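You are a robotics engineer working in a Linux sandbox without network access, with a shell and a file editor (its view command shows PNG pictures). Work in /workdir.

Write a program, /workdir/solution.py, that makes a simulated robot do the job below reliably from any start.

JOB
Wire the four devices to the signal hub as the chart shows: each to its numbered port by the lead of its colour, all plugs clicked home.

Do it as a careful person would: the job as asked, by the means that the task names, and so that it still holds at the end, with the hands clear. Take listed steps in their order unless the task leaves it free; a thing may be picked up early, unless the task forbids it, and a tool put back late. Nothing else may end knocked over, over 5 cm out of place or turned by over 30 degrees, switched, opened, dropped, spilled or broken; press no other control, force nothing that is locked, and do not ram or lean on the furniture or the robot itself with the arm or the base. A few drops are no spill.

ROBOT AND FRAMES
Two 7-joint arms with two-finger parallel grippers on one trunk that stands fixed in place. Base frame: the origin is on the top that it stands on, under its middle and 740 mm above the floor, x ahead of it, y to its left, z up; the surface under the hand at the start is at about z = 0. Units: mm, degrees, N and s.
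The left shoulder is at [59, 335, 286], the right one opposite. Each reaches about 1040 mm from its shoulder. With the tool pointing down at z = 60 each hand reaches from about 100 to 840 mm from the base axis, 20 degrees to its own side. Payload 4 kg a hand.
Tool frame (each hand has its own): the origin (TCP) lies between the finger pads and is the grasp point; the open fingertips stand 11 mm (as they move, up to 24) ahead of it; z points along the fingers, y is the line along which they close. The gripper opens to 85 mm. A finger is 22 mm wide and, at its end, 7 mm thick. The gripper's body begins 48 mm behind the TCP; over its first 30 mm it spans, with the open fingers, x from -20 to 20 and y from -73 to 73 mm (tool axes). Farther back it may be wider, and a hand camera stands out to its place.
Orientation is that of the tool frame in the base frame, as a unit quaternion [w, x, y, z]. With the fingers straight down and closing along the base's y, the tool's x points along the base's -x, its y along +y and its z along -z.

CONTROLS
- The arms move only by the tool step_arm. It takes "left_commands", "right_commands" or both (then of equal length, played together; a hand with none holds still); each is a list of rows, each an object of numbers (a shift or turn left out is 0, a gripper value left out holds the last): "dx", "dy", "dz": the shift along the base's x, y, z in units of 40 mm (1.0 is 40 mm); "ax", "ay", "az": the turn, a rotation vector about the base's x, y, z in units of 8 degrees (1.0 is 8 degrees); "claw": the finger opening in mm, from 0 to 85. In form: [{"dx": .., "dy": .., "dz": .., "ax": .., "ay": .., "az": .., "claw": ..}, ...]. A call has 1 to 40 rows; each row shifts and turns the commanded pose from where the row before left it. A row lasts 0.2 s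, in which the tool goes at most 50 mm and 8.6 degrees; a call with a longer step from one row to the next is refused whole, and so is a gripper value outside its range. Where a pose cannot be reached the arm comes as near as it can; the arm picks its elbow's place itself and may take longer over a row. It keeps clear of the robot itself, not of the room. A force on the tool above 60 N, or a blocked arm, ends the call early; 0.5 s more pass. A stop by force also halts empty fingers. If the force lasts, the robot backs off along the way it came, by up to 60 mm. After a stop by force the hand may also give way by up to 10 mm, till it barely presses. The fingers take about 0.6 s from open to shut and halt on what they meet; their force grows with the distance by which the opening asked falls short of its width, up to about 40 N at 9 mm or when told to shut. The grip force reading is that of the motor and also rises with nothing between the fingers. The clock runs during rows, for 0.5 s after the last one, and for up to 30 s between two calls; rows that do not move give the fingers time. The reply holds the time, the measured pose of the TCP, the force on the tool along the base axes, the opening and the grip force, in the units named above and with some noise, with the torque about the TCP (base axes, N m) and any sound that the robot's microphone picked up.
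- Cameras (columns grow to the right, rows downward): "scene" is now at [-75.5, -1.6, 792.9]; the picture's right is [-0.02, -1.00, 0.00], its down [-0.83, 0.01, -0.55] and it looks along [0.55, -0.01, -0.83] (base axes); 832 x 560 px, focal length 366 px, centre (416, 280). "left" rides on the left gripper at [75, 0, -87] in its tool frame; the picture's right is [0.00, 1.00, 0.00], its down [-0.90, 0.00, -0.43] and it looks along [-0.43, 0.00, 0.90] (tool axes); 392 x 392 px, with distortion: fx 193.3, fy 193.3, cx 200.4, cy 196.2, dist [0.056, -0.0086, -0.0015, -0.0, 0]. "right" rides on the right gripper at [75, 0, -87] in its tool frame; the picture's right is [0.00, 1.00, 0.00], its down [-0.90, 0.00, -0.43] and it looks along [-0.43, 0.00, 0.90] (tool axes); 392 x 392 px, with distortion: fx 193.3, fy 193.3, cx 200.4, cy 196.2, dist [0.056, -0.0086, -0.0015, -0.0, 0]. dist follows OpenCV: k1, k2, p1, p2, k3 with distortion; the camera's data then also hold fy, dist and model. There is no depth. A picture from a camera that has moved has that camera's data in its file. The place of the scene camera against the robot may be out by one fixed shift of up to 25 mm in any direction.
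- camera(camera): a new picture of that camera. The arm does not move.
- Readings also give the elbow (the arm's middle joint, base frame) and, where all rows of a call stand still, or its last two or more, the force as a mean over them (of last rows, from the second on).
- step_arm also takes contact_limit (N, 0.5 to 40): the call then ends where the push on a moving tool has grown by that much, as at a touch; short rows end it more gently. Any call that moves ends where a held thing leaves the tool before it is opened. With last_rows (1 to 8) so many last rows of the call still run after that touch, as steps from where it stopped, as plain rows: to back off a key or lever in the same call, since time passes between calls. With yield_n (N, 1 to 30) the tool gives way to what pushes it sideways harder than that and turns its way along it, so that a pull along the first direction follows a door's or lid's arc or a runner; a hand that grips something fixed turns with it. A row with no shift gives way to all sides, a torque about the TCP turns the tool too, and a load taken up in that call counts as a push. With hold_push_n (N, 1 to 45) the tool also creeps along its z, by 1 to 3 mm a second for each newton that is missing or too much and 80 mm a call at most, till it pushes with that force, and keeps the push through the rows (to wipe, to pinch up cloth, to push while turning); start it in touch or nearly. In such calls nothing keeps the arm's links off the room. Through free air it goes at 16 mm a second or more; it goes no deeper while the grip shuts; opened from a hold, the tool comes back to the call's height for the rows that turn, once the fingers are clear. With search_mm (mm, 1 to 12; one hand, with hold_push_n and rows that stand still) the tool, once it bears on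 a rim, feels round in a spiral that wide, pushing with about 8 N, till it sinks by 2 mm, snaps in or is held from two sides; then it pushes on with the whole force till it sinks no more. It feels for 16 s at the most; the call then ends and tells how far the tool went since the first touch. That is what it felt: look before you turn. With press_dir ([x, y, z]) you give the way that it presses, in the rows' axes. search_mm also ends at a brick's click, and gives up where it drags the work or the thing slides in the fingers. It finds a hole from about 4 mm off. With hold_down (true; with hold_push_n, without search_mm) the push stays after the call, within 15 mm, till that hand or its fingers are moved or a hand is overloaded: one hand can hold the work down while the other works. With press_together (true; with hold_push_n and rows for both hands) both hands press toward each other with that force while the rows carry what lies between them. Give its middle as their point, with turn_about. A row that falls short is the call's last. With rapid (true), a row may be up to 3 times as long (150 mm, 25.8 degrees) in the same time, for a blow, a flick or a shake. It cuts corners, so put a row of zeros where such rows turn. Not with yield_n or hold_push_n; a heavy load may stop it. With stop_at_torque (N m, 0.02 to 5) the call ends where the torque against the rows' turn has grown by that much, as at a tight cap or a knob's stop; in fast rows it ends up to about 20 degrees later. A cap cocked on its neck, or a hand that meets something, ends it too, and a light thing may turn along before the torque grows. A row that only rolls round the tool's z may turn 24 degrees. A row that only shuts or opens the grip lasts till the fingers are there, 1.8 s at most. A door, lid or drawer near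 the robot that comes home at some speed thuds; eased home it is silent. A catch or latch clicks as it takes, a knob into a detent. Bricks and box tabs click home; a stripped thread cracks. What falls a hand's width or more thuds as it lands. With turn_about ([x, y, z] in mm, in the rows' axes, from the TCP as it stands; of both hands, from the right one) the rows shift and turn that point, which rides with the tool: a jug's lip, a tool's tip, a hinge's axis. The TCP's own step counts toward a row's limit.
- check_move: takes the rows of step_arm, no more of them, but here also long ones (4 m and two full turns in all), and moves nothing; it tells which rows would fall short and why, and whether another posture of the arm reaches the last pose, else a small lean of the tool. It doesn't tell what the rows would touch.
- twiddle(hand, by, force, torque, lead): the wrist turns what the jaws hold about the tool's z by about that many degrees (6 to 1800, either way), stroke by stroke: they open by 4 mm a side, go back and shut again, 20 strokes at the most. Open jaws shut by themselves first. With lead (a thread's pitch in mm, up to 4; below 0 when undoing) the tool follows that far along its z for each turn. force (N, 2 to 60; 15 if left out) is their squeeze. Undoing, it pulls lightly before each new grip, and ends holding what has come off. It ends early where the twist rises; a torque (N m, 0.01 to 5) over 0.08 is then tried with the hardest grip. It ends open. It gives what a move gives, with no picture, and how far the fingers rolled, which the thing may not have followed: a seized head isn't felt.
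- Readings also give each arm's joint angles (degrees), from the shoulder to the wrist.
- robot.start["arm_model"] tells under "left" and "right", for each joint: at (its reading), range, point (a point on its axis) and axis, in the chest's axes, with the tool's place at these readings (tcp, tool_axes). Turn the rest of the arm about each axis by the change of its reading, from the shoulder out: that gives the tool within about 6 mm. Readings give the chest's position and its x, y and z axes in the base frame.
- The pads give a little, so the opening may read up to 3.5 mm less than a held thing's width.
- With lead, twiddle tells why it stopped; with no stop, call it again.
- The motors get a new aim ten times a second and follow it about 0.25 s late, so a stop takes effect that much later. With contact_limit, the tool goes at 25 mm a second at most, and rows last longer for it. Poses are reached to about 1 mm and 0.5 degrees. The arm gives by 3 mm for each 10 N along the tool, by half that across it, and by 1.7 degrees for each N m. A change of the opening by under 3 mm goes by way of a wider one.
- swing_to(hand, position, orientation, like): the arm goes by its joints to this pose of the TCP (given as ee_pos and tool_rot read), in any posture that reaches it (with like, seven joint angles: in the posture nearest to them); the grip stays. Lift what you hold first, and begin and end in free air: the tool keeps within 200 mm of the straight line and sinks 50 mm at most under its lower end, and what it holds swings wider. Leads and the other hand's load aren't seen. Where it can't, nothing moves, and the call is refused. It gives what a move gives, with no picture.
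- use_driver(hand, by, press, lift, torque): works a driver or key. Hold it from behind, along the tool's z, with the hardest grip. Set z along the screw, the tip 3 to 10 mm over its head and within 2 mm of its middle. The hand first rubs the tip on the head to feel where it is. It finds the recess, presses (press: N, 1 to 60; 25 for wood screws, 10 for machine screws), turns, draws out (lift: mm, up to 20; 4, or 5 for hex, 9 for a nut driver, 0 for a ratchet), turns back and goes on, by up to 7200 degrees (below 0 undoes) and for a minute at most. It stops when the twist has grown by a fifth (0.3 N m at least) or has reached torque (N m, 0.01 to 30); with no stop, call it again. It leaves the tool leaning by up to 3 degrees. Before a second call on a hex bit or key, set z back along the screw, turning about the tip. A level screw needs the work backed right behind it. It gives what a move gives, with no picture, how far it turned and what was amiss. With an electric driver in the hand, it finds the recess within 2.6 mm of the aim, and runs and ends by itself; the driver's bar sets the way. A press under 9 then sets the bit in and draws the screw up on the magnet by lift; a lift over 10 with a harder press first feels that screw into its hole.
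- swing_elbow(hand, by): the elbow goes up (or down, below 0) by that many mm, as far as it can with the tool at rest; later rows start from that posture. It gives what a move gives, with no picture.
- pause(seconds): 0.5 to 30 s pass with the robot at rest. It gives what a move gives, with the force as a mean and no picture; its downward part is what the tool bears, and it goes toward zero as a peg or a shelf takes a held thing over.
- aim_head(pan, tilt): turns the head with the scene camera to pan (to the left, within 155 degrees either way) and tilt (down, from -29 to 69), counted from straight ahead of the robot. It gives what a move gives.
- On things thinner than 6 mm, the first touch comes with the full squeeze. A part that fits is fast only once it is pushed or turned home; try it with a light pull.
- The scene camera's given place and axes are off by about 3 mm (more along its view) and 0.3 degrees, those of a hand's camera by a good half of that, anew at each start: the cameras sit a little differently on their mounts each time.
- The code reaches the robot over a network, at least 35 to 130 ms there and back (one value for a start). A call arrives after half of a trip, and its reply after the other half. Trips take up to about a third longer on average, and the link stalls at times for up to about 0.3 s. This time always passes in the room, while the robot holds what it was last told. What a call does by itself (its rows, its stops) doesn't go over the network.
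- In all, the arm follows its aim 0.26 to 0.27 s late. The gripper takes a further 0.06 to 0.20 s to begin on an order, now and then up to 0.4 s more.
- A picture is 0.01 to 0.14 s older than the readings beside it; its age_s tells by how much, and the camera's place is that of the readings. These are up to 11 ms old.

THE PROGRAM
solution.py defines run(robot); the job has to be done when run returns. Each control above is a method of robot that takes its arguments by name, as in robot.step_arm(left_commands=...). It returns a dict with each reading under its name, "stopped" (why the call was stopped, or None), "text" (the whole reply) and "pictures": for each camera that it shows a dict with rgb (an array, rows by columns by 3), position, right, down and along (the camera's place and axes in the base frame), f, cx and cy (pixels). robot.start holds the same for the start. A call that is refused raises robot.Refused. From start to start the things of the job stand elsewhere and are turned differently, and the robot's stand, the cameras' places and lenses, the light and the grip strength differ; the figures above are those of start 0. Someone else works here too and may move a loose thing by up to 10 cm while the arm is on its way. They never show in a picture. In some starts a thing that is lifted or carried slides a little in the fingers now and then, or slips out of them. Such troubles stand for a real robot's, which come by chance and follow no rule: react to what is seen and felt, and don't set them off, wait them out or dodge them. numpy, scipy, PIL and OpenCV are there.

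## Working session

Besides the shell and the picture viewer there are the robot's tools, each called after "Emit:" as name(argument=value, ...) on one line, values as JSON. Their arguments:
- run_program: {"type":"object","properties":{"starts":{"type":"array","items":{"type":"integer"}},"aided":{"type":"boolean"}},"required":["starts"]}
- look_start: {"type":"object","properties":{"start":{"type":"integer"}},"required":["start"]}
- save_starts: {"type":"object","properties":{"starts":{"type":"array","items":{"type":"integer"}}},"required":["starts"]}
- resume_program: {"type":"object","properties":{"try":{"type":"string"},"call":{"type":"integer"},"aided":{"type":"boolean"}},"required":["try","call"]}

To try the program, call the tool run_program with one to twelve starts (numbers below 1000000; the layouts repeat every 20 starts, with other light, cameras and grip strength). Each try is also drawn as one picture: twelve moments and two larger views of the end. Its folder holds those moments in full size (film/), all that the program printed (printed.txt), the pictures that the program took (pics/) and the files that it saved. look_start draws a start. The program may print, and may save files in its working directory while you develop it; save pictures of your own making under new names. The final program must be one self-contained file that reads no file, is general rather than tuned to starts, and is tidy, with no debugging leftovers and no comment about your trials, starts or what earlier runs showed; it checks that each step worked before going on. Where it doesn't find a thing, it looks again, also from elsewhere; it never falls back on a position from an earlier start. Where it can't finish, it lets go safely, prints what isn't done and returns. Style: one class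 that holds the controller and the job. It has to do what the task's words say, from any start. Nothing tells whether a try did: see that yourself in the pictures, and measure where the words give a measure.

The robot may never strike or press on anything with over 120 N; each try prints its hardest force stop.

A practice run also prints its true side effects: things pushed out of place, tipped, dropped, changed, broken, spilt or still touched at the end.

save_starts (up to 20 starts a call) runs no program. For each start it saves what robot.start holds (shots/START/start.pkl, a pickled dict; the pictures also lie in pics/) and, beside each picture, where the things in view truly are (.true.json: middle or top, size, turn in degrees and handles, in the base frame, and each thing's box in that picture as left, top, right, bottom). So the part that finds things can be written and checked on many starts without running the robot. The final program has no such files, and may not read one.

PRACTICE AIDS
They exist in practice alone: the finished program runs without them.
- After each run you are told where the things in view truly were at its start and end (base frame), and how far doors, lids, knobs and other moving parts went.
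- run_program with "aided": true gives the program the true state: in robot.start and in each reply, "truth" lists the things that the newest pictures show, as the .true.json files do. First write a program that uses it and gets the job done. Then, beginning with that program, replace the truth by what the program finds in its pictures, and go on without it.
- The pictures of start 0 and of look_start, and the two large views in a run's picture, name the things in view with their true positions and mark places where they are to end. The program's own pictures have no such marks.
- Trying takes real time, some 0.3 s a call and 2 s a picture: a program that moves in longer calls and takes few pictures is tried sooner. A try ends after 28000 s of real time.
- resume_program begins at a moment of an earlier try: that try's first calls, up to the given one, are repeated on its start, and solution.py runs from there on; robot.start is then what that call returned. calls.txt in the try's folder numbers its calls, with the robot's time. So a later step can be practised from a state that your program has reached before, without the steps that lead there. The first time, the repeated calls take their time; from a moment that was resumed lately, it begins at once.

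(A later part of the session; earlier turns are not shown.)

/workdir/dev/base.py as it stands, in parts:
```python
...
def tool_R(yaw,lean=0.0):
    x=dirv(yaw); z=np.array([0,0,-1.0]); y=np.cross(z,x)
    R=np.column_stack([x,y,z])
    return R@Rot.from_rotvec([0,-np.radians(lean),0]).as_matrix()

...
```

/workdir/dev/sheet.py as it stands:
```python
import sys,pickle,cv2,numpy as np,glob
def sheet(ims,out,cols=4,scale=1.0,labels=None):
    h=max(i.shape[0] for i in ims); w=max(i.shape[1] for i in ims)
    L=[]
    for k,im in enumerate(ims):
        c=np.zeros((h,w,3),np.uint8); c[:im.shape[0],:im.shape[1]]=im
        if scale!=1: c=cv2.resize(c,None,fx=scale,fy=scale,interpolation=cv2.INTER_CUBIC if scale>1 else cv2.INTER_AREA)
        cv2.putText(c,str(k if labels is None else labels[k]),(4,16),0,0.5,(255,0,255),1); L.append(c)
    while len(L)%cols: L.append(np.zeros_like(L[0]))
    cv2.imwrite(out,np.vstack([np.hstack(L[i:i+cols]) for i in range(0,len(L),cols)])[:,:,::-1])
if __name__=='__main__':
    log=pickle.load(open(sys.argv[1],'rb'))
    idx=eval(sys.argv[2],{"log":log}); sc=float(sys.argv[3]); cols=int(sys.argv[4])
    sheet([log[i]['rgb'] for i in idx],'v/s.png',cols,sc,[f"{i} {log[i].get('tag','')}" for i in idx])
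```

```bash
cd /workdir; cat > dev/p0_head.py <<'EOF'
"""Wire four devices to a signal hub as the chart behind them shows.

Lengths are mm, angles degrees, forces N. Besides the base frame there is a bench frame: its
origin lies on the table under the middle of the hub's ports, n points out of the sockets,
u runs along the row (to the right for one who faces the sockets) and z points up.
"""
import itertools
from collections import namedtuple

import cv2
import numpy as np
from scipy import ndimage
from scipy.optimize import least_squares, linear_sum_assignment
from scipy.spatial.transform import Rotation

HANDS = ("left", "right")
UP = np.array([0.0, 0.0, 1.0])

# The robot.
SHOULDERS = {"left": np.array([60.0, 330.0, 286.0]), "right": np.array([60.0, -330.0, 286.0])}
UPPER_ARM, FOREARM, WRIST_TO_TCP = 421.0, 314.5, 310.0
CAMERA_IN_TOOL = np.array([75.0, 0.0, -87.0])
CAMERA_TILT = 25.4
FINGERTIP = 23.7            # ahead of the TCP, with the fingers nearly shut
TRAVEL_Z = 400.0            # the tool clears the chart and the light tower here

# The parts.
SOCKET_Z, PORT_PITCH = 45.0, 45.0
HUES = {"red": 0.0, "yellow": 44.0, "green": 140.0, "blue": 220.0}

# A tool pose in the base frame. yaw is where the camera's side of the hand points, lean tips
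# the hand toward that side, and roll tips it about the level line through the fingers.
Pose = namedtuple("Pose", "p yaw lean roll", defaults=(0.0,))


class Unfinished(Exception):
    """The job cannot go on."""


def wrap(angle):
    return (angle + 180.0) % 360.0 - 180.0


def unit(v):
    return v / np.linalg.norm(v, axis=-1, keepdims=True)


def heading(yaw):
    return np.array([np.cos(np.radians(yaw)), np.sin(np.radians(yaw)), 0.0])


def bearing(v):
    return float(np.degrees(np.arctan2(v[1], v[0])))


def tool_axes(pose):
    """The tool's x, y and z as the columns of a matrix."""
    turn = Rotation.from_euler("ZXY", [pose.yaw, pose.roll, pose.lean], degrees=True)
    return turn.as_matrix() * [1.0, -1.0, -1.0]


def project(pic, points):
    """Pixels of points of the base frame; NaN for those out of the lens's field."""
    offset = np.asarray(points, float) - pic["position"]
    depth = offset @ pic["along"]
    depth = np.where(depth > 1.0, depth, np.nan)
    x, y = offset @ pic["right"] / depth, offset @ pic["down"] / depth
    k1, k2, p1, p2, k3 = pic.get("dist", np.zeros(5))
    r = x * x + y * y
    gain = np.where(r < 3.0, 1 + r * (k1 + r * (k2 + r * k3)), np.nan)
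    x, y = (x * gain + 2 * p1 * x * y + p2 * (r + 2 * x * x),
            y * gain + p1 * (r + 2 * y * y) + 2 * p2 * x * y)
    return np.stack([x * pic["f"] + pic["cx"], y * pic.get("fy", pic["f"]) + pic["cy"]], -1)


def sight_lines(pic, pixels):
    """Unit vectors from the camera through the pixels."""
    pixels = np.asarray(pixels, float)
    lens = np.array([[pic["f"], 0, pic["cx"]], [0, pic.get("fy", pic["f"]), pic["cy"]], [0, 0, 1]])
    flat = cv2.undistortPoints(pixels.reshape(-1, 1, 2), lens, pic.get("dist", np.zeros(5)))
    flat = flat.reshape(pixels.shape)
    return unit(flat[..., :1] * pic["right"] + flat[..., 1:] * pic["down"] + pic["along"])


def at_height(pic, pixels, z):
    """Where the sight lines through the pixels reach the height z."""
    lines = sight_lines(pic, pixels)
    return pic["position"] + lines * (z - pic["position"][2]) / lines[..., 2:]


def plane_grid(origin, right, down, width, height, step):
    """Points of a plane, laid out like a picture that is centred on origin."""
    a, b = np.meshgrid(np.arange(-width / 2, width / 2, step), np.arange(-height / 2, height / 2, step))
    return origin + a[..., None] * right + b[..., None] * down


def sample(pic, image, grid):
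    """What image, which has the pixels of pic, shows at a grid of points; 0 outside it."""
    pixels = np.nan_to_num(project(pic, grid), nan=-9.0).astype(np.float32)
    return cv2.remap(image, pixels[..., 0], pixels[..., 1], cv2.INTER_LINEAR)


def disc(radius):
    size = 2 * int(round(radius)) + 1
    return cv2.getStructuringElement(cv2.MORPH_ELLIPSE, (size, size))


class HubWiring:
    """Drives the robot and does the job."""

    def __init__(self, robot):
        self.robot = robot
        self.state = robot.start
        self.aim = {}                                       # hand: the pose last asked for
        self.mount = {hand: np.zeros(6) for hand in HANDS}  # how each hand camera really sits
        self.hand = None                                    # the hand that is out over the bench
        self.origin, self.yaw = None, None                  # the bench frame
        self.sockets = []                                   # from left to right, in the base frame

EOF
cat > dev/p1_motion.py <<'EOF'
    # ------------------------------------------------------------------ frames and reach

    def bench(self, n, u, z):
        return self.origin + n * heading(self.yaw) + u * heading(self.yaw + 90) + z * UP

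    def local(self, points):
        """n, u and z of points of the base frame."""
        return (points - self.origin) @ np.column_stack([heading(self.yaw), heading(self.yaw + 90), UP])

    @staticmethod
    def posture(hand, pose):
        """For the elbow-up posture: the degrees left to the nearest limit, and the last joint's turn."""
        axes = tool_axes(pose)
        wrist = pose.p - WRIST_TO_TCP * axes[:, 2] - SHOULDERS[hand]
        reach, azimuth = np.linalg.norm(wrist), bearing(wrist)
        cosine = (reach ** 2 - UPPER_ARM ** 2 - FOREARM ** 2) / (2 * UPPER_ARM * FOREARM)
        if abs(cosine) >= 1:
            return -20.0 * abs(cosine), wrap(pose.yaw - azimuth)
        elbow = np.degrees(np.arccos(cosine))
        shoulder = np.degrees(np.arccos(wrist[2] / reach)
                              - np.arcsin(FOREARM * np.sin(np.radians(elbow)) / reach))
        forearm = Rotation.from_euler("ZY", [azimuth, shoulder + elbow], degrees=True).as_matrix()
        joints = forearm.T @ axes * [-1.0, -1.0, 1.0]
        bend = np.degrees(np.arccos(np.clip(joints[2, 2], -1, 1)))
        twist = bearing(joints[:, 2])
        turn = -np.degrees(np.arctan2(joints[2, 1], -joints[2, 0]))
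        room = min(elbow - 14, 143 - elbow, 76 - shoulder, 115 - bend, bend - 8,
                   (100 - abs(twist)) / 2, (170 - abs(turn)) / 2, (np.hypot(*wrist[:2]) - 170) / 5)
        return room, turn

    def route(self, hand, poses):
        """Small steps through the poses, turning the way that keeps the wrist within its range."""
        steps = []
        for a, b in zip(poses, poses[1:]):
            wanted = self.posture(hand, b)[1] - self.posture(hand, a)[1]
            turn = wanted + wrap(b.yaw - a.yaw - wanted)
            angle = np.hypot(turn, b.lean - a.lean) + abs(b.roll - a.roll)
            count = int(np.ceil(max(np.linalg.norm(b.p - a.p) / 40.0, angle / 7.5, 1.0)))
            steps += [Pose(a.p + t * (b.p - a.p), a.yaw + t * turn, a.lean + t * (b.lean - a.lean),
                           a.roll + t * (b.roll - a.roll)) for t in np.arange(1, count + 1) / count]
        return steps

    def room(self, hand, poses):
        """The degrees left to the nearest joint limit along a way through the poses."""
        return min(self.posture(hand, step)[0] for step in [poses[0]] + self.route(hand, poses))

    def choose_hand(self, poses):
        """The hand with the most room for the poses, and that room. The one in use is preferred."""
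        rooms = {hand: self.room(hand, poses) for hand in HANDS}
        if self.hand and rooms[self.hand] > 12:
            return self.hand, rooms[self.hand]
        hand = max(HANDS, key=rooms.get)
        return hand, rooms[hand]

    # ------------------------------------------------------------------ moving

    def measured(self, hand=None):
        hand = hand or self.hand
        w, x, y, z = self.state[hand + "_tool_rot"]
        axes = Rotation.from_quat([x, y, z, w]).as_matrix() * [1.0, -1.0, -1.0]
        yaw, roll, lean = Rotation.from_matrix(axes).as_euler("ZXY", degrees=True)
        return Pose(np.array(self.state[hand + "_ee_pos"]), yaw, lean, roll)

    def send(self, rows, **options):
        self.state = self.robot.step_arm(**{self.hand + "_commands": rows}, **options)

    def move(self, *poses, claw=None, still=2, **options):
        """Take the hand in use through the poses. True if it got to the last one."""
        last = self.aim[self.hand]
        rows = []
        for step in self.route(self.hand, [last, *poses]):
            shift = (step.p - last.p) / 40.0
            turn = Rotation.from_matrix(tool_axes(step) @ tool_axes(last).T).as_rotvec(degrees=True) / 8.0
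            rows.append(dict(zip(("dx", "dy", "dz", "ax", "ay", "az"), map(float, (*shift, *turn)))))
            last = step
        if claw is not None:
            rows[0]["claw"] = claw
        rows += [{}] * still
        for first in range(0, len(rows), 40):
            self.send(rows[first:first + 40], **options)
            if self.state["stopped"]:
                break
        now = self.measured()
        askew = Rotation.from_matrix(tool_axes(now) @ tool_axes(last).T).magnitude()
        arrived = not self.state["stopped"] and np.linalg.norm(now.p - last.p) < 6 and askew < 0.05
        self.aim[self.hand] = last if arrived else now
        return arrived

    def grip(self, opening):
        self.send([{"claw": opening}, {}])

    def park_pose(self, hand):
        side = np.sign(SHOULDERS[hand][1])
        return Pose(SHOULDERS[hand] * [1, 1, 0] + 380 * heading(35 * side) + TRAVEL_Z * UP, 35 * side, 0.0)

    def swing_to_park(self, hand):
        """Bring an arm, from high up, to its parking place in the elbow-up posture."""
        pose = self.park_pose(hand)
        x, y, z, w = Rotation.from_matrix(tool_axes(pose)).as_quat()
        self.state = self.robot.swing_to(hand=hand, position=pose.p.tolist(), orientation=[w, x, y, z],
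                                         like=[-35, 10, 0, 90, 0, 80, 0])
        self.aim[hand] = self.measured(hand)

    def rise(self, z):
        """Go straight up to z, if the hand is lower."""
        now = self.aim[self.hand]
        if now.p[2] < z:
            self.move(now._replace(p=now.p + (z - now.p[2]) * UP), still=0)

    def park(self):
        if self.hand:
            now = self.aim[self.hand]
            self.rise(min(now.p[2] + 100, 200))
            self.move(Pose(now.p * [1, 1, 0] + TRAVEL_Z * UP, now.yaw, 0.0), still=0)
            self.swing_to_park(self.hand)
            self.hand = None

    def go(self, hand, pose, claw=None):
        """Bring an empty hand to a pose above the bench; the other hand makes way."""
        way = []
        if hand != self.hand:
            self.park()
            self.hand = hand
            way = [Pose(pose.p * [1, 1, 0] + TRAVEL_Z * UP, pose.yaw, 0.0)]
        return self.move(*way, pose, claw=claw)

EOF
cat > dev/p2_survey.py <<'EOF'
    # ------------------------------------------------------------------ pictures

    def corrected(self, pic, mount):
        """A hand camera's picture with its place and axes put right by mount (shift and turn)."""
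        given = pic.get("given", pic)
        axes = np.column_stack([given["right"], given["down"], given["along"]])
        right, down, along = (axes @ Rotation.from_rotvec(mount[3:], degrees=True).as_matrix()).T
        return dict(given, given=given, position=given["position"] + axes @ mount[:3],
                    right=right, down=down, along=along)

    def picture(self):
        pic = self.robot.camera(camera=self.hand)["pictures"][self.hand]
        return self.corrected(dict(pic, hand=self.hand), self.mount[self.hand])

    @staticmethod
    def view_pose(target, yaw, lean, distance, ahead=8.0):
        """The pose from which the camera sees target, so many degrees clear of the picture's middle."""
        slope = np.radians(90 - lean - CAMERA_TILT + ahead)
        camera = target + distance * (np.cos(slope) * heading(yaw) + np.sin(slope) * UP)
        pose = Pose(camera, yaw, lean)
        return pose._replace(p=camera - tool_axes(pose) @ CAMERA_IN_TOOL)

    def look_from(self, poses, hands=None):
        """A picture from the first of the poses that a hand gets to, or None."""
        for pose in poses:
            hand, room = self.choose_hand([pose]) if hands is None else (hands, self.room(hands, [pose]))
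            if room > 3 and self.go(hand, pose, claw=85):
                return self.picture()
        return None

    # ------------------------------------------------------------------ the row of fixtures

    def spot_row(self):
        """Set the bench frame roughly, from the yellow scanner and the red cart in the head's view."""
        for pan, tilt in ((0, 55), (20, 60), (-20, 60), (0, 45)):
            self.state = self.robot.aim_head(pan=pan, tilt=tilt)
            pic = self.robot.camera(camera="scene")["pictures"]["scene"]
            grid = plane_grid(np.array([450.0, 0, 50]), heading(90), heading(0), 1300, 850, 2.0)
            hsv = cv2.cvtColor(sample(pic, pic["rgb"], grid).astype(np.float32) / 255, cv2.COLOR_RGB2HSV)
            blobs = []
            for hue, saturation in ((38, 0.55), (355, 0.42)):
                mask = (abs(wrap(hsv[..., 0] - hue)) < 15) & (hsv[..., 1] > saturation) & (hsv[..., 2] > 0.12)
                mask = cv2.morphologyEx(mask.astype(np.uint8), cv2.MORPH_OPEN, disc(2))
                labels, count = ndimage.label(cv2.morphologyEx(mask, cv2.MORPH_CLOSE, disc(3)))
                parts = [grid[labels == k] for k in range(1, count + 1)]
                blobs.append([(len(part), part.mean(0)) for part in parts if len(part) > 300])
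            pairs = [(a * b, p, q) for (a, p), (b, q) in itertools.product(*blobs)
                     if 400 < np.linalg.norm(p - q) < 540]
            if pairs:
                _, scanner, cart = max(pairs, key=lambda pair: pair[0])
                self.yaw = bearing(cart - scanner) - 90
                self.origin = (scanner + 0.37 * (cart - scanner)) * [1, 1, 0] + 45 * heading(self.yaw)
                return
        raise Unfinished("the devices were not found")

    def rings(self, pic, centre, width, height):
        """Socket rings in a patch of the fixtures' front: (roundness, pixel), the roundest first."""
        step = 0.5
        grid = plane_grid(centre, heading(self.yaw + 90), -UP, width + 32, height + 32, step)
        patch = np.sqrt(sample(pic, pic["rgb"].astype(np.float32), grid))
        radius = np.hypot(*np.mgrid[-32:33, -32:33]) * step
        rims = [np.maximum(0, 1 - abs(radius - r)).astype(np.float32) for r in range(3, 16)]
        means = np.array([cv2.filter2D(patch, -1, rim / rim.sum()) for rim in rims])
        round_part = (np.diff(means, axis=0) ** 2).sum((0, 3))
        edges = sum((np.gradient(patch, step, axis=a) ** 2).sum(2) for a in (0, 1))
        score = round_part / (cv2.filter2D(edges, -1, sum(rim / rim.sum() for rim in rims)) + 2.0)
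        inside = cv2.erode(sample(pic, np.ones(pic["rgb"].shape[:2], np.uint8), grid), disc(28),
                           borderValue=0)
        found = []
        for row, column in np.argwhere((score == cv2.dilate(score, disc(30))) & (inside > 0) & (score > 0.1)):
            near = np.s_[row - 3:row + 4, column - 3:column + 4]
            weight = np.maximum(round_part[near] - 0.8 * round_part[row, column], 0)
            point = (grid[near] * weight[..., None]).sum((0, 1)) / weight.sum()
            found.append((float(score[row, column]), project(pic, point)))
        return sorted(found, key=lambda ring: -ring[0])

    def fit_hub(self, pic):
        """Set the bench frame by four rings in a row at the ports' pitch. True if they were there."""
        pixels = [pixel for _, pixel in self.rings(pic, self.bench(0, 0, SOCKET_Z), 330, 130)[:8]]
        points = sorted((at_height(pic, pixel, SOCKET_Z) for pixel in pixels), key=lambda p: self.local(p)[1])
        for four in map(np.array, itertools.combinations(points, 4)):
            along = unit(four[3] - four[0])
            ideal = four.mean(0) + np.outer(np.arange(4) - 1.5, along) * PORT_PITCH
            if abs(four - ideal).max() < 3.5 and abs(wrap(bearing(along) - 90 - self.yaw)) < 15:
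                self.origin, self.yaw = four.mean(0) * [1, 1, 0], bearing(along) - 90
                return True
        return False

    def find_hub(self):
        for u, turn, distance in ((0, 0, 270), (-40, 20, 250), (40, -20, 250), (0, 0, 330)):
            pic = self.look_from([self.view_pose(self.bench(0, u, SOCKET_Z), self.yaw + turn, lean, distance)
                                  for lean in (25, 15)])
            if pic is not None and self.fit_hub(pic):
                return
        raise Unfinished("the hub's ports were not found")

EOF
cat > dev/harness.py <<'EOF'


import pickle, traceback, time
class Logged:
    def __init__(s, robot):
        s._r = robot; s.log = []; s.start = robot.start; s.Refused = robot.Refused; s.last = robot.start; s.truth = robot.start.get('truth'); s.n = 0; s.job=None
    def __getattr__(s, name):
        f = getattr(s._r, name)
        def call(**kw):
            import inspect
            r = f(**kw); s.n += 1
            who = '/'.join(fr.function for fr in inspect.stack(0)[1:6] if fr.function not in ('picture','send','run','<module>','_run_code','_run_module_code','run_path'))
            if 'truth' in r: s.truth = r['truth']
            if name == 'camera':
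                d = dict(r['pictures'][kw['camera']]); d['cam'] = d['hand'] = kw['camera']; d['tag'] = who; d['truth'] = r.get('truth')
                d['read'] = {k: v for k, v in s.last.items() if k not in ('pictures', 'truth', 'text', 'arm_model')}
                j=s.job
                if j is not None: d['job']=pickle.loads(pickle.dumps({k:v for k,v in j.__dict__.items() if k in('origin','yaw','mount','sockets','seated','wiring','hand')}))
                print(f'  [pic {len(s.log)}] {who}')
                s.log.append(d)
            elif name != 'check_move':
                s.last = r
                h = kw.get('hand') or ('left' if 'left_commands' in kw else 'right')
                print(f"  t{r['time']:.0f} {name[:5]} {h[0]} {who[:40]} p{np.round(r[h+'_ee_pos']).astype(int).tolist()} q{np.round(r[h+'_joint angles']).astype(int).tolist()} ez{r[h+'_elbow'][2]:.0f} F{r[h+'_contact_force']} g{r[h+'_finger_gap']}", r.get('heard') or '', r['stopped'] or '')
            return r
        return call
    def save(s):
        for d in s.log: d['rgb'] = cv2.imencode('.png', d['rgb'])[1]
        pickle.dump(s.log, open('log.pkl', 'wb'))
EOF
cat > dev/t1.py <<'EOF'
def run(robot):
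    r=Logged(robot); j=HubWiring(r); r.job=j
    try:
        for h in HANDS:
            j.hand=h; j.aim[h]=j.measured(h); j.rise(TRAVEL_Z); j.swing_to_park(h)
        j.hand=None
        j.spot_row(); print('coarse',j.origin,j.yaw)
        j.find_hub(); print('hub',j.origin,j.yaw)
        j.look_from([j.view_pose(j.bench(-200,0,120),j.yaw,l,340,13) for l in (30,20)])
        hs=[j.hand]+[h for h in HANDS if h!=j.hand]
        for h in hs:
            side=np.sign(SHOULDERS[h][1])
            for u,turn,lean,dist in ((0,0,25,240),(90,30,35,230),(120,-30,10,220),(240,0,25,230)):
                j.look_from([j.view_pose(j.bench(0,u*side,SOCKET_Z),j.yaw+turn*side,l,dist) for l in (lean,lean-10)],h)
            j.look_from([j.view_pose(j.bench(130,120*side,0),j.yaw,l,300,12) for l in (0,-10,10)],h)
        j.park()
    finally: r.save()
EOF
cat > dev/build.sh <<'EOF'
#!/bin/bash
cd /workdir; cat dev/p[0-9]_*.py > dev/core.py; cat dev/core.py dev/harness.py dev/$1 > solution.py; python3 -m py_compile solution.py
EOF
chmod +x dev/build.sh; dev/build.sh t1.py; cd dev; python3 -c "
from core import *
import base
print(tool_axes(Pose(0,30,20))-base.tool_R(30,20))
print(HubWiring.posture('left',Pose(np.array([428.3,67.8,65.7]),0,20)), HubWiring.posture('left',Pose(np.array([500,100,330]),-95,0)))"
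```

```text
[[-1.11022302e-16  0.00000000e+00  0.00000000e+00]
 [ 0.00000000e+00  0.00000000e+00 -2.77555756e-17]
 [ 0.00000000e+00 -0.00000000e+00  1.11022302e-16]]
(np.float64(28.44226650989821), np.float64(23.039877485241075)) (np.float64(29.586541464958245), np.float64(-67.40270413135629))
```

Emit:
run_program(starts=[0,4], aided=true)

```text
start 0: the program ran to its end; ended at 68 s after 34 calls; force stops 0; side effects: none; picture: runs/005_start0/film.png
truly, at the start (base frame, mm): yellow lead middle [624.0, -31.0, 3.0]; yellow plug middle [496.0, -15.0, 8.0], turned -107.0 degrees; yellow plug middle [508.0, 25.0, 8.0], turned -107.0 degrees; green lead middle [672.0, -103.0, 3.0]; green plug middle [543.0, -103.0, 8.0], turned 81.0 degrees; green plug middle [549.0, -62.0, 8.0], turned 81.0 degrees; blue lead middle [393.0, 236.0, 3.0]; blue plug middle [464.0, 128.0, 8.0], turned 43.0 degrees; blue plug middle [495.0, 157.0, 8.0], turned 42.0 degrees; red lead middle [334.0, 130.0, 3.0]; red plug middle [391.0, 14.0, 8.0], turned -144.0 degrees; red plug middle [425.0, 38.0, 8.0], turned 35.0 degrees; wiring chart middle [257.0, -221.0, 133.0], turned 128.0 degrees
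truly, at the end (base frame, mm): yellow lead middle [624.0, -31.0, 3.0]; yellow plug middle [496.0, -15.0, 8.0], turned -107.0 degrees; yellow plug middle [508.0, 25.0, 8.0], turned -107.0 degrees; green lead middle [672.0, -103.0, 3.0]; green plug middle [543.0, -103.0, 8.0], turned 81.0 degrees; green plug middle [549.0, -62.0, 8.0], turned 81.0 degrees; blue lead middle [393.0, 236.0, 3.0]; blue plug middle [464.0, 128.0, 8.0], turned 43.0 degrees; blue plug middle [495.0, 157.0, 8.0], turned 42.0 degrees; red lead middle [334.0, 130.0, 3.0]; red plug middle [391.0, 14.0, 8.0], turned -144.0 degrees; red plug middle [425.0, 38.0, 8.0], turned 35.0 degrees
t18 swing r swing_to_park/_run_module_as_main p[371, -548, 400] q[-37, 9, -2, 80, 0, 92, 0] ez701 F[0.2, -0.4, 0.4] g85.5  
  t20 aim_h r spot_row/_run_module_as_main p[372, -548, 400] q[-37, 9, -2, 80, 0, 92, 0] ez701 F[-0.4, -0.2, -0.1] g85.5  
  [pic 0] spot_row/_run_module_as_main
coarse [417.98471901 -54.81263849   0.        ] 45.01061357889819
  t25 step_ l move/go/look_from/find_hub p[470, 1, 198] q[11, 43, -28, 74, -6, 72, -75] ez593 F[0.0, -0.2, 0.7] g85.1  
  [pic 1] look_from/find_hub
hub [423.39266651 -68.04031295   0.        ] 45.30941542255627
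  t28 step_ l move/go/look_from p[366, -123, 332] q[24, 36, -32, 64, -12, 82, -94] ez624 F[-1.4, 0.5, -0.7] g85.1  
  [pic 2] look_from
  t30 step_ l move/go/look_from p[463, -27, 175] q[13, 45, -29, 74, -5, 68, -78] ez581 F[0.0, -0.1, -0.4] g85.1  
  [pic 3] look_from
  t32 step_ l move/go/look_from p[376, 65, 156] q[-12, 32, -36, 116, -28, 38, -72] ez646 F[0.4, -0.5, -0.8] g85.1  
  [pic 4] look_from
  t35 step_ l move/go/look_from p[349, 21, 168] q[19, 32, -33, 97, 9, 60, -68] ez645 F[0.0, 0.0, -0.5] g85.1  
  [pic 5] look_from
  t38 step_ l move/go/look_from p[288, 137, 168] q[-10, 22, -36, 120, -13, 52, -60] ez674 F[-0.6, -0.3, -0.4] g85.1  
  [pic 6] look_from
  t40 step_ l move/go/look_from p[425, 106, 204] q[14, 24, -24, 98, 11, 60, -87] ez672 F[0.3, 0.1, -0.4] g85.1  
  [pic 7] look_from
  t41 step_ l move/park/go/look_from p[424, 105, 400] q[14, 18, -26, 70, 8, 94, -84] ez690 F[-0.1, 0.5, 0.2] g85.1  
  t46 swing l swing_to_park/park/go/look_from p[371, 548, 400] q[-37, 9, -2, 79, 0, 92, 0] ez700 F[-0.2, -0.4, -0.4] g85.1  
  t52 step_ r move/go/look_from p[465, -28, 172] q[29, 55, -25, 54, 20, 100, -4] ez532 F[0.6, 0.8, 1.1] g85.5  
  [pic 8] look_from
  t54 step_ r move/go/look_from p[536, -118, 166] q[15, 57, -22, 49, 12, 101, -16] ez516 F[-0.8, -0.1, -0.7] g85.5  
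  [pic 9] look_from
  t57 step_ r move/go/look_from p[512, -140, 168] q[8, 41, -35, 82, 30, 73, 27] ez602 F[0.0, -0.1, -0.5] g85.5  
  [pic 10] look_from
  t59 step_ r move/go/look_from p[630, -201, 169] q[15, 67, -21, 25, 29, 112, 24] ez451 F[-0.7, -0.4, 0.0] g85.5  
  [pic 11] look_from
  t61 step_ r move/go/look_from p[596, -65, 206] q[14, 47, -30, 59, 22, 79, 6] ez571 F[-0.2, -0.6, 0.4] g85.5  
  [pic 12] look_from
  t64 step_ r move/park p[595, -62, 399] q[26, 49, -2, 13, 2, 118, 19] ez565 F[0.7, 0.3, -0.6] g85.5  
  t68 swing r swing_to_park/park p[371, -548, 400] q[-32, 9, 4, 80, -1, 92, 1] ez700 F[-0.9, 0.0, 0.1] g85.5

start 4: the program ran to its end; ended at 63 s after 34 calls; force stops 0; side effects: none; picture: runs/005_start4/film.png
truly, at the start (base frame, mm): yellow lead middle [484.0, -13.0, 7.0]; yellow plug middle [382.0, 66.0, 8.0], turned 40.0 degrees; yellow plug middle [414.0, 93.0, 8.0], turned -139.0 degrees; green lead middle [629.0, -20.0, 3.0]; green plug middle [502.0, 6.0, 8.0], turned 69.0 degrees; green plug middle [517.0, 45.0, 8.0], turned 69.0 degrees; blue lead middle [426.0, 247.0, 3.0]; blue plug middle [453.0, 121.0, 8.0], turned -159.0 degrees; blue plug middle [492.0, 136.0, 8.0], turned -159.0 degrees; red lead middle [342.0, 289.0, 3.0]; red plug middle [368.0, 163.0, 8.0], turned -159.0 degrees; red plug middle [407.0, 178.0, 8.0], turned 21.0 degrees; wiring chart middle [274.0, -233.0, 133.0], turned 124.0 degrees
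truly, at the end (base frame, mm): yellow lead middle [484.0, -13.0, 7.0]; yellow plug middle [382.0, 66.0, 8.0], turned 40.0 degrees; yellow plug middle [414.0, 93.0, 8.0], turned -139.0 degrees; green lead middle [629.0, -20.0, 3.0]; green plug middle [502.0, 6.0, 8.0], turned 69.0 degrees; green plug middle [517.0, 45.0, 8.0], turned 69.0 degrees; blue lead middle [426.0, 247.0, 3.0]; blue plug middle [453.0, 121.0, 8.0], turned -159.0 degrees; blue plug middle [492.0, 136.0, 8.0], turned -159.0 degrees; red lead middle [342.0, 289.0, 3.0]; red plug middle [368.0, 163.0, 8.0], turned -159.0 degrees; red plug middle [407.0, 178.0, 8.0], turned 21.0 degrees
0.3] g85.2  
  t18 swing r swing_to_park/_run_module_as_main p[371, -548, 400] q[-31, 9, 6, 80, -1, 92, 1] ez701 F[-0.2, -0.9, -0.5] g85.2  
  t19 aim_h r spot_row/_run_module_as_main p[371, -548, 400] q[-31, 9, 6, 80, -1, 92, 1] ez701 F[0.1, -0.3, -0.2] g85.2  
  [pic 0] spot_row/_run_module_as_main
coarse [344.10427069   5.2713675    0.        ] 45.86293555728008
  t24 step_ l move/go/look_from/find_hub p[397, 60, 200] q[1, 33, -32, 94, -9, 64, -71] ez643 F[-0.2, 1.0, -0.1] g85.3  
  [pic 1] look_from/find_hub
hub [356.86569779  -0.51653705   0.        ] 45.14991005028659
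  t26 step_ l move/go/look_from p[300, -56, 334] q[13, 24, -38, 84, -16, 75, -89] ez673 F[-0.4, -0.5, -0.4] g85.3  
  [pic 2] look_from
  t29 step_ l move/go/look_from p[396, 39, 177] q[4, 36, -32, 94, -8, 61, -73] ez628 F[-0.5, -0.7, 0.0] g85.3  
  [pic 3] look_from
  t31 step_ l move/go/look_from p[311, 130, 156] q[-25, 25, -38, 130, -34, 38, -58] ez668 F[0.4, 1.1, -0.3] g85.3  
  [pic 4] look_from
  t34 step_ l move/go/look_from p[282, 86, 168] q[11, 22, -38, 114, 6, 53, -66] ez676 F[0.2, 0.2, 0.0] g85.3  
  [pic 5] look_from
  t36 step_ l move/go/look_from p[220, 204, 168] q[-22, 12, -34, 133, -18, 52, -44] ez697 F[0.8, -0.2, -0.2] g85.3  
  [pic 6] look_from
  t38 step_ l move/go/look_from p[358, 171, 207] q[0, 14, -34, 113, 9, 55, -83] ez696 F[0.1, -0.4, 0.5] g85.3  
  [pic 7] look_from
  t39 step_ l move/park/go/look_from p[358, 172, 399] q[-2, 4, -33, 86, 2, 90, -76] ez709 F[-0.2, -0.3, 0.6] g85.3  
  t44 swing l swing_to_park/park/go/look_from p[371, 548, 400] q[-37, 9, -2, 80, 0, 91, 0] ez699 F[0.3, -0.4, -0.4] g85.3  
  t49 step_ r move/go/look_from p[398, 40, 176] q[35, 55, -32, 54, 20, 100, -15] ez529 F[0.3, -1.0, -0.3] g85.2  
  [pic 8] look_from
  t51 step_ r move/go/look_from p[468, -50, 167] q[19, 53, -27, 59, 11, 94, -26] ez543 F[0.7, 0.1, 0.6] g85.2  
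  [pic 9] look_from
  t54 step_ r move/go/look_from p[445, -73, 168] q[14, 40, -40, 86, 31, 73, 14] ez609 F[0.1, 0.5, 0.1] g85.2  
  [pic 10] look_from
  t56 step_ r move/go/look_from p[563, -134, 166] q[17, 60, -28, 45, 28, 104, 9] ez501 F[-0.3, -1.0, -0.3] g85.2  
  [pic 11] look_from
  t58 step_ r move/go/look_from p[529, 2, 206] q[19, 45, -35, 65, 25, 77, -6] ez586 F[0.6, 0.3, 0.8] g85.2  
  [pic 12] look_from
  t60 step_ r move/park p[527, 5, 401] q[28, 44, -32, 27, 24, 112, 2] ez591 F[0.1, 0.4, 0.6] g85.2  
  t63 swing r swing_to_park/park p[371, -548, 400] q[-35, 9, 1, 79, 0, 92, 0] ez702 F[0.2, 0.0, 0.4] g85.2
```

```bash
cd /workdir; python3 - <<'EOF'
s=open('dev/harness.py').read()
s=s.replace("print(f'  [pic","dbg(f'  [pic").replace('print(f"  t{r','dbg(f"  t{r')
s=s.replace("class Logged:","_dbg=open('dbg.txt','w')\ndef dbg(*a):\n    print(*a,file=_dbg); _dbg.flush()\nclass Logged:")
s=s.replace("'_run_module_code',","'_run_module_code','_run_module_as_main',")
open('dev/harness.py','w').write(s)
s=open('dev/sheet.py').read()
s=s.replace("if __name__","""def load(p):
    if not p.endswith('.pkl'): p=glob.glob('/workdir/runs/'+p+'*')[0]+'/log.pkl'
    log=pickle.load(open(p,'rb'))
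    for d in log:
        if d['rgb'].ndim<3: d['rgb']=cv2.imdecode(d['rgb'],cv2.IMREAD_COLOR)
    return log
if __name__""").replace("log=pickle.load(open(sys.argv[1],'rb'))","log=load(sys.argv[1])").replace("log[i].get('tag','')","log[i].get('tag','')[:30]").replace("'v/s.png'","'/workdir/v/s.png'")
open('dev/sheet.py','w').write(s)
EOF
python3 dev/sheet.py 005_start0 "range(1,13)" 1 4
```

```text
(no output)
```

View /workdir/v/s.png

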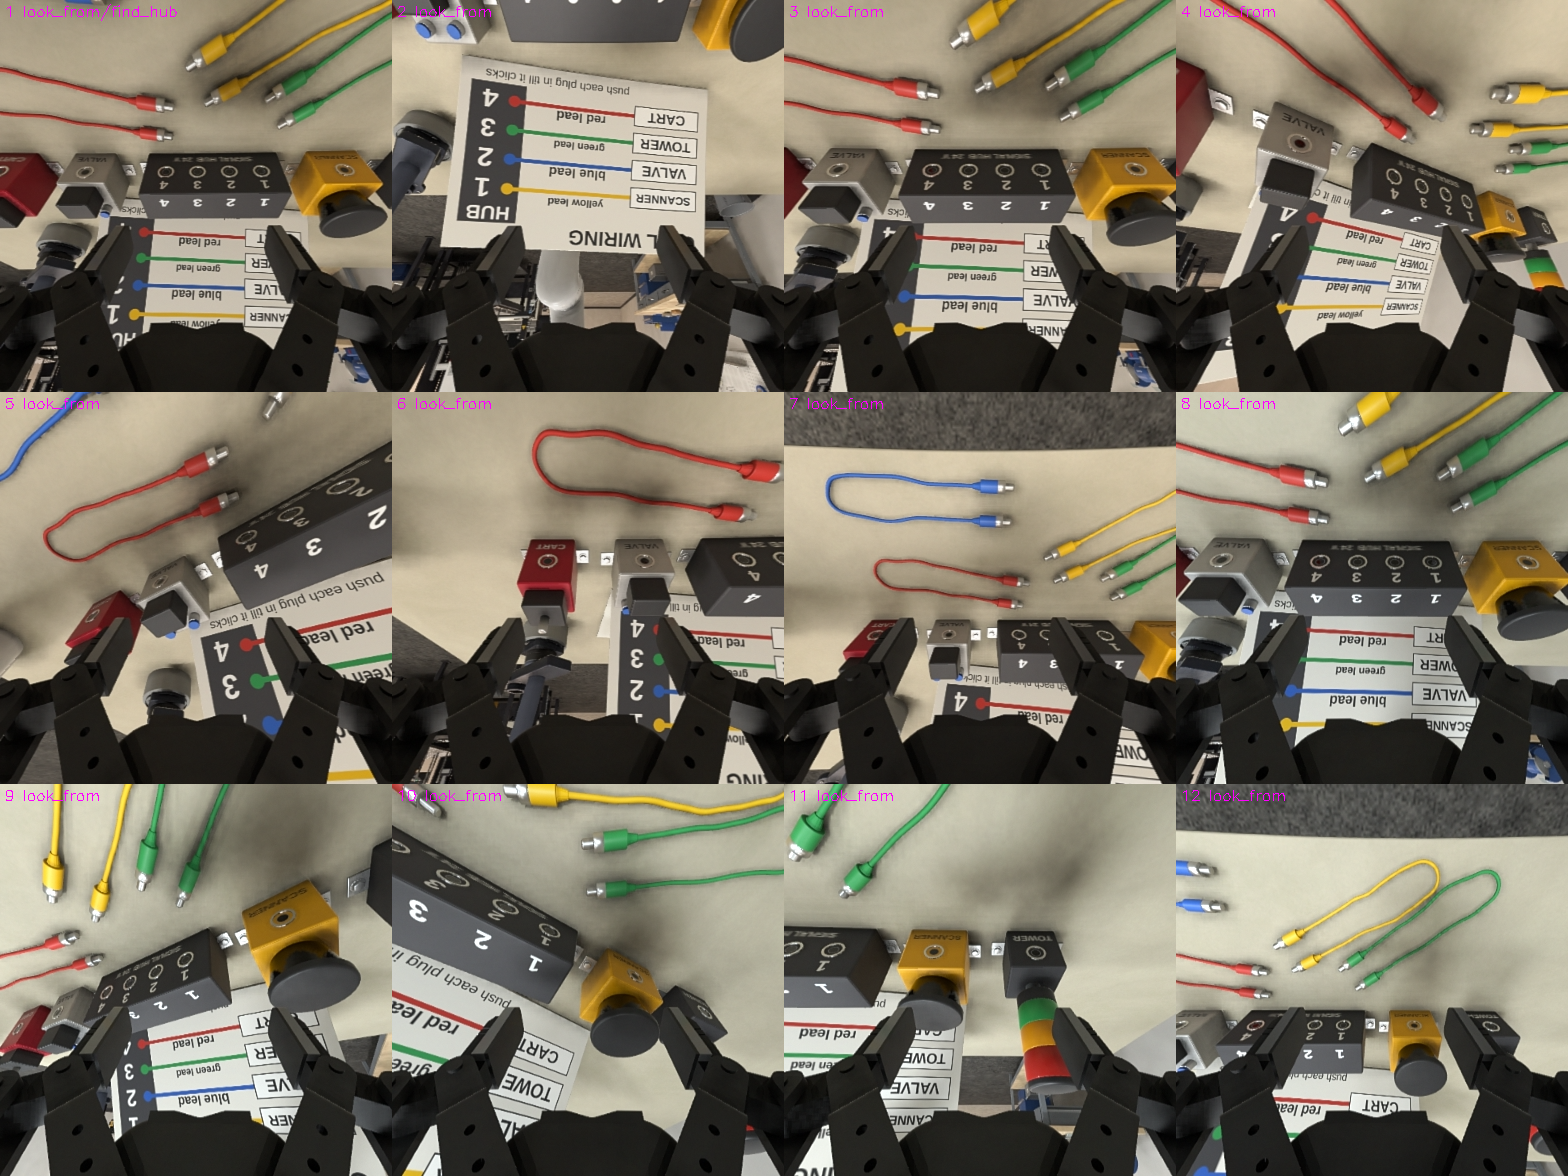

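```bash
cd /workdir; cat >> dev/p2_survey.py <<'EOF'
    def ring_pixel(self, pic, socket, slack=10.0):
        """The pixel of the ring that is expected at socket, or None if the picture doesn't show it well."""
        pixel = project(pic, socket)
        facing = unit(pic["position"] - socket) @ heading(self.yaw)
        if not (facing > 0.38 and 15 < pixel[0] < 377 and 15 < pixel[1] < 216):
            return None
        found = self.rings(pic, socket, 2 * slack, 2 * slack)
        return found[0][1] if found and found[0][0] > 0.2 else None

    def adjust(self, pics):
        """Fit the sockets' places and the hand cameras' mounts to the rings in the pictures."""
        sightings = [(pic, k, self.ring_pixel(self.corrected(pic, self.mount[pic["hand"]]), socket))
                     for pic in pics for k, socket in enumerate(self.sockets)]
        sightings = [sighting for sighting in sightings if sighting[2] is not None]
        spread = np.array([2.0, 2.0, 4.0, 0.25, 0.25, 0.25])

        def misfit(values):
            mounts, sockets = dict(zip(HANDS, values[:12].reshape(2, 6))), values[12:].reshape(-1, 3)
            fixed = {id(pic): self.corrected(pic, mounts[pic["hand"]]) for pic in pics}
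            errors = [(project(fixed[id(pic)], sockets[k]) - pixel) / 0.25 for pic, k, pixel in sightings]
            return np.concatenate(errors + [mount / spread for mount in mounts.values()]
                                  + [(sockets[:, 2] - SOCKET_Z) / 1.0])

        first = np.concatenate([*(self.mount[hand] for hand in HANDS), *self.sockets])
        fit = least_squares(misfit, first, loss="soft_l1", f_scale=1.5, max_nfev=30)
        self.mount = dict(zip(HANDS, fit.x[:12].reshape(2, 6)))
        self.sockets = list(fit.x[12:].reshape(-1, 3))
        self.last_fit = (fit.fun[:2 * len(sightings)].reshape(-1, 2) * 0.25, sightings)
EOF
dev/build.sh t1.py; cat > /tmp/a.py <<'EOF'
import sys,time; sys.path.insert(0,'/workdir/dev')
from core import *; from sheet import *
np.set_printoptions(precision=2,suppress=True,linewidth=200)
class R: start=None
for run in ('005_start0','005_start4'):
    log=load(run); j=HubWiring(R); j.origin=log[3]['job']['origin']; j.yaw=log[3]['job']['yaw']
    for i in (3,6,8,11):
        r=j.rings(log[i],j.bench(0,0,45),800,50)
        print(i,[(round(s,2),np.round(j.local(at_height(log[i],p,45))[:2]).tolist()) for s,p in r])
    j.sockets=[j.bench(0,u,45) for u in (-300,-180,-67.5,-22.5,22.5,67.5,180,295)]
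    t=time.time(); j.adjust([log[1]]+log[3:]);  print(time.time()-t)
    print(j.mount); print(j.local(np.array(j.sockets)).T); e,s=j.last_fit; print(len(s),np.median(abs(e)),np.sort(np.linalg.norm(e,axis=1))[-8:])
EOF
python3 /tmp/a.py
```

```text
3 [(0.71, [-1.0, -23.0]), (0.7, [-1.0, 21.0]), (0.7, [-0.0, -67.0]), (0.69, [-1.0, 66.0]), (0.61, [-0.0, -177.0]), (0.51, [-1.0, 177.0]), (0.32, [21.0, 16.0]), (0.31, [-27.0, 76.0]), (0.27, [20.0, 46.0]), (0.25, [21.0, -46.0]), (0.24, [12.0, 91.0]), (0.22, [20.0, -18.0]), (0.21, [-5.0, 216.0]), (0.21, [-29.0, 97.0]), (0.2, [21.0, -1.0]), (0.19, [-16.0, 211.0]), (0.19, [17.0, 119.0]), (0.17, [20.0, 169.0]), (0.17, [19.0, -134.0]), (0.17, [8.0, -43.0]), (0.17, [-14.0, -109.0]), (0.17, [-3.0, 109.0]), (0.14, [20.0, -176.0]), (0.13, [9.0, -96.0]), (0.1, [-11.0, 46.0]), (0.1, [20.0, -159.0]), (0.1, [-11.0, -48.0])]
6 [(0.67, [1.0, 294.0]), (0.64, [1.0, 70.0]), (0.63, [1.0, 181.0]), (0.31, [8.0, 253.0]), (0.26, [-25.0, 43.0]), (0.25, [4.0, 224.0]), (0.24, [21.0, 291.0]), (0.22, [13.0, 318.0]), (0.21, [-20.0, 318.0]), (0.18, [-19.0, 282.0]), (0.17, [-17.0, 116.0]), (0.14, [20.0, 202.0]), (0.14, [9.0, 59.0]), (0.14, [-28.0, 255.0]), (0.12, [-12.0, 339.0])]
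8 [(0.68, [4.0, 21.0]), (0.67, [3.0, -24.0]), (0.64, [4.0, 66.0]), (0.64, [3.0, -68.0]), (0.53, [2.0, -180.0]), (0.49, [5.0, 178.0]), (0.33, [-28.0, 25.0]), (0.31, [-28.0, -28.0]), (0.28, [-22.0, 77.0]), (0.25, [-27.0, 99.0]), (0.25, [-28.0, 120.0]), (0.25, [-29.0, -83.0]), (0.22, [-22.0, 174.0]), (0.19, [17.0, 92.0]), (0.19, [-10.0, 214.0]), (0.17, [12.0, -44.0]), (0.16, [13.0, 41.0]), (0.15, [-12.0, -111.0]), (0.15, [-12.0, 123.0]), (0.14, [11.0, 204.0]), (0.14, [-29.0, -64.0]), (0.14, [15.0, -94.0]), (0.12, [15.0, -198.0])]
11 [(0.64, [1.0, -301.0]), (0.62, [4.0, -69.0]), (0.62, [3.0, -182.0]), (0.35, [-2.0, -231.0]), (0.25, [-28.0, -36.0]), (0.25, [9.0, -256.0]), (0.19, [8.0, -276.0]), (0.18, [-22.0, -127.0]), (0.18, [-18.0, -328.0]), (0.18, [-27.0, -19.0]), (0.17, [12.0, -57.0]), (0.17, [3.0, -139.0]), (0.17, [-12.0, -154.0]), (0.15, [11.0, -328.0]), (0.15, [-11.0, -285.0]), (0.1, [10.0, -163.0])]
1.7542040348052979
{'left': array([ 0.83, -0.89, -3.88, -0.33,  0.1 ,  0.26]), 'right': array([-0.83,  2.1 ,  2.03, -0.13,  0.39, -0.16])}
[[  -2.3    -1.39   -0.95   -0.83   -0.55   -0.17   -0.04    1.37]
 [-302.27 -182.02  -69.57  -24.51   20.55   65.53  178.11  292.99]
 [  45.     45.26   44.88   44.75   44.86   44.97   44.74   45.  ]]
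38 0.08755547972172906 [0.2  0.21 0.21 0.21 0.23 0.25 0.29 0.3 ]
3 [(0.75, [-0.0, 22.0]), (0.74, [-0.0, -22.0]), (0.74, [0.0, 67.0]), (0.71, [-0.0, -67.0]), (0.6, [-1.0, -178.0]), (0.58, [-0.0, 178.0]), (0.38, [-26.0, 77.0]), (0.35, [20.0, 16.0]), (0.32, [20.0, 47.0]), (0.31, [20.0, -46.0]), (0.28, [21.0, 33.0]), (0.27, [20.0, 0.0]), (0.26, [20.0, -17.0]), (0.25, [-28.0, 99.0]), (0.23, [13.0, 92.0]), (0.21, [-15.0, 212.0]), (0.21, [12.0, 119.0]), (0.2, [8.0, -42.0]), (0.19, [21.0, 169.0]), (0.18, [-5.0, 218.0]), (0.18, [-4.0, 108.0]), (0.18, [-14.0, -109.0]), (0.17, [8.0, 42.0]), (0.17, [13.0, -198.0]), (0.13, [21.0, -143.0]), (0.12, [21.0, 146.0]), (0.12, [20.0, -160.0]), (0.12, [-10.0, -47.0]), (0.12, [-10.0, 0.0]), (0.11, [10.0, -119.0]), (0.1, [-8.0, -209.0])]
6 [(0.69, [1.0, 294.0]), (0.68, [0.0, 181.0]), (0.62, [0.0, 69.0]), (0.35, [9.0, 253.0]), (0.31, [21.0, 81.0]), (0.31, [-26.0, 41.0]), (0.29, [4.0, 225.0]), (0.28, [21.0, 68.0]), (0.25, [13.0, 318.0]), (0.21, [-20.0, 318.0]), (0.18, [-19.0, 283.0]), (0.16, [-18.0, 116.0]), (0.15, [-27.0, 255.0]), (0.14, [-7.0, 205.0]), (0.13, [21.0, 117.0]), (0.13, [15.0, 379.0]), (0.12, [-7.0, 337.0]), (0.11, [7.0, 124.0])]
8 [(0.75, [-2.0, 72.0]), (0.72, [-2.0, -19.0]), (0.72, [-2.0, 27.0]), (0.7, [-2.0, -65.0]), (0.55, [-3.0, -179.0]), (0.53, [-1.0, 187.0]), (0.35, [20.0, 20.0]), (0.34, [20.0, 51.0]), (0.29, [20.0, 37.0]), (0.28, [19.0, -44.0]), (0.23, [19.0, 3.0]), (0.22, [12.0, 97.0]), (0.21, [19.0, -12.0]), (0.21, [-17.0, 223.0]), (0.21, [-9.0, -105.0]), (0.2, [21.0, 79.0]), (0.19, [-20.0, 100.0]), (0.19, [6.0, -40.0]), (0.15, [21.0, 176.0]), (0.14, [11.0, -198.0]), (0.13, [20.0, 154.0]), (0.13, [5.0, 212.0]), (0.12, [18.0, -161.0]), (0.11, [-13.0, 4.0]), (0.11, [-12.0, -44.0]), (0.11, [-12.0, 52.0])]
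11 [(0.68, [-3.0, -175.0]), (0.67, [-3.0, -297.0]), (0.66, [-2.0, -60.0]), (0.39, [-6.0, -226.0]), (0.34, [5.0, -252.0]), (0.3, [19.0, -73.0]), (0.29, [18.0, -272.0]), (0.24, [-0.0, -132.0]), (0.23, [18.0, -299.0]), (0.23, [5.0, -272.0]), (0.2, [-23.0, -324.0]), (0.19, [18.0, -122.0]), (0.16, [6.0, -48.0])]
1.7064006328582764
{'left': array([-1.84,  1.1 , -1.36, -0.06, -0.21,  0.04]), 'right': array([ 0.25, -0.74,  3.07,  0.04,  0.18, -0.09])}
[[  -2.28   -1.81   -1.47   -1.42   -1.32   -1.21   -1.18   -0.73]
 [-296.97 -176.93  -64.62  -19.64   25.3    70.21  182.63  297.43]
 [  45.     45.52   45.24   45.13   45.2    45.11   45.28   45.  ]]
38 0.048474898572983705 [0.17 0.17 0.17 0.18 0.19 0.2  0.22 0.25]
```

```bash
cd /workdir; cat > /tmp/a.py <<'EOF'
import sys,time,json; sys.path.insert(0,'/workdir/dev')
from core import *; from sheet import *
import pickle
np.set_printoptions(precision=2,suppress=True,linewidth=200)
# colour statistics of plug bodies after balancing on the table, over all starts' first pictures
st={c:[] for c in HUES}; tb=[]
for s in range(20):
    d=pickle.load(open(f'shots/{s}/start.pkl','rb'))
    for cam in ('left','right'):
        pic=d['pictures'][cam]; T=json.load(open(f'shots/{s}/pics/000_{cam}.true.json'))['things']
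        rgb=pic['rgb'].astype(np.float32)
        pl=[t for t in T if t['name'].endswith('plug')]
        pts=[]
        for t in pl:
            u=project(pic,t['centre'])
            if 12<u[0]<380 and 12<u[1]<215: pts.append((t,u))
        if len(pts)<2: continue
        table=np.median(np.vstack([rgb[int(u[1])-12:int(u[1])+12,int(u[0])-12:int(u[0])+12].reshape(-1,3) for t,u in pts]),0)
        tb.append(table)
        hsv=cv2.cvtColor(rgb/table*0.6,cv2.COLOR_RGB2HSV)
        for t,u in pts:
            w=hsv[int(u[1])-4:int(u[1])+5,int(u[0])-4:int(u[0])+5].reshape(-1,3); w=w[np.argsort(-w[:,1])[:10]]
            w[:,0]=(w[:,0]+60)%360-60
            st[t['name'].split()[0]].append(np.median(w,0))
for c in st: print(c,len(st[c]),np.percentile(st[c],[0,5,50,95,100],axis=0).T)
tb=np.array(tb); print(np.percentile(tb/tb[:,1:2],[0,50,100],axis=0), tb[:,1].min(),tb[:,1].max())
EOF
python3 /tmp/a.py
```

```text
red 73 [[-4.44 -3.89 -0.8   1.21  2.71]
 [ 0.52  0.54  0.61  0.65  0.69]
 [ 0.36  0.52  0.65  0.73  0.78]]
yellow 67 [[44.47 45.19 48.88 51.99 57.37]
 [ 0.55  0.59  0.71  0.78  0.79]
 [ 0.62  0.66  0.79  0.92  0.94]]
green 75 [[ 56.67 142.95 145.8  149.73 151.32]
 [  0.48   0.49   0.58   0.62   0.63]
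 [  0.47   0.51   0.59   0.65   0.7 ]]
blue 54 [[220.46 221.52 223.49 224.44 224.68]
 [  0.58   0.62   0.69   0.73   0.75]
 [  0.57   0.61   0.78   0.87   0.9 ]]
[[1.03 1.   0.79]
 [1.08 1.   0.88]
 [1.19 1.   0.92]] 101.0 196.0
```

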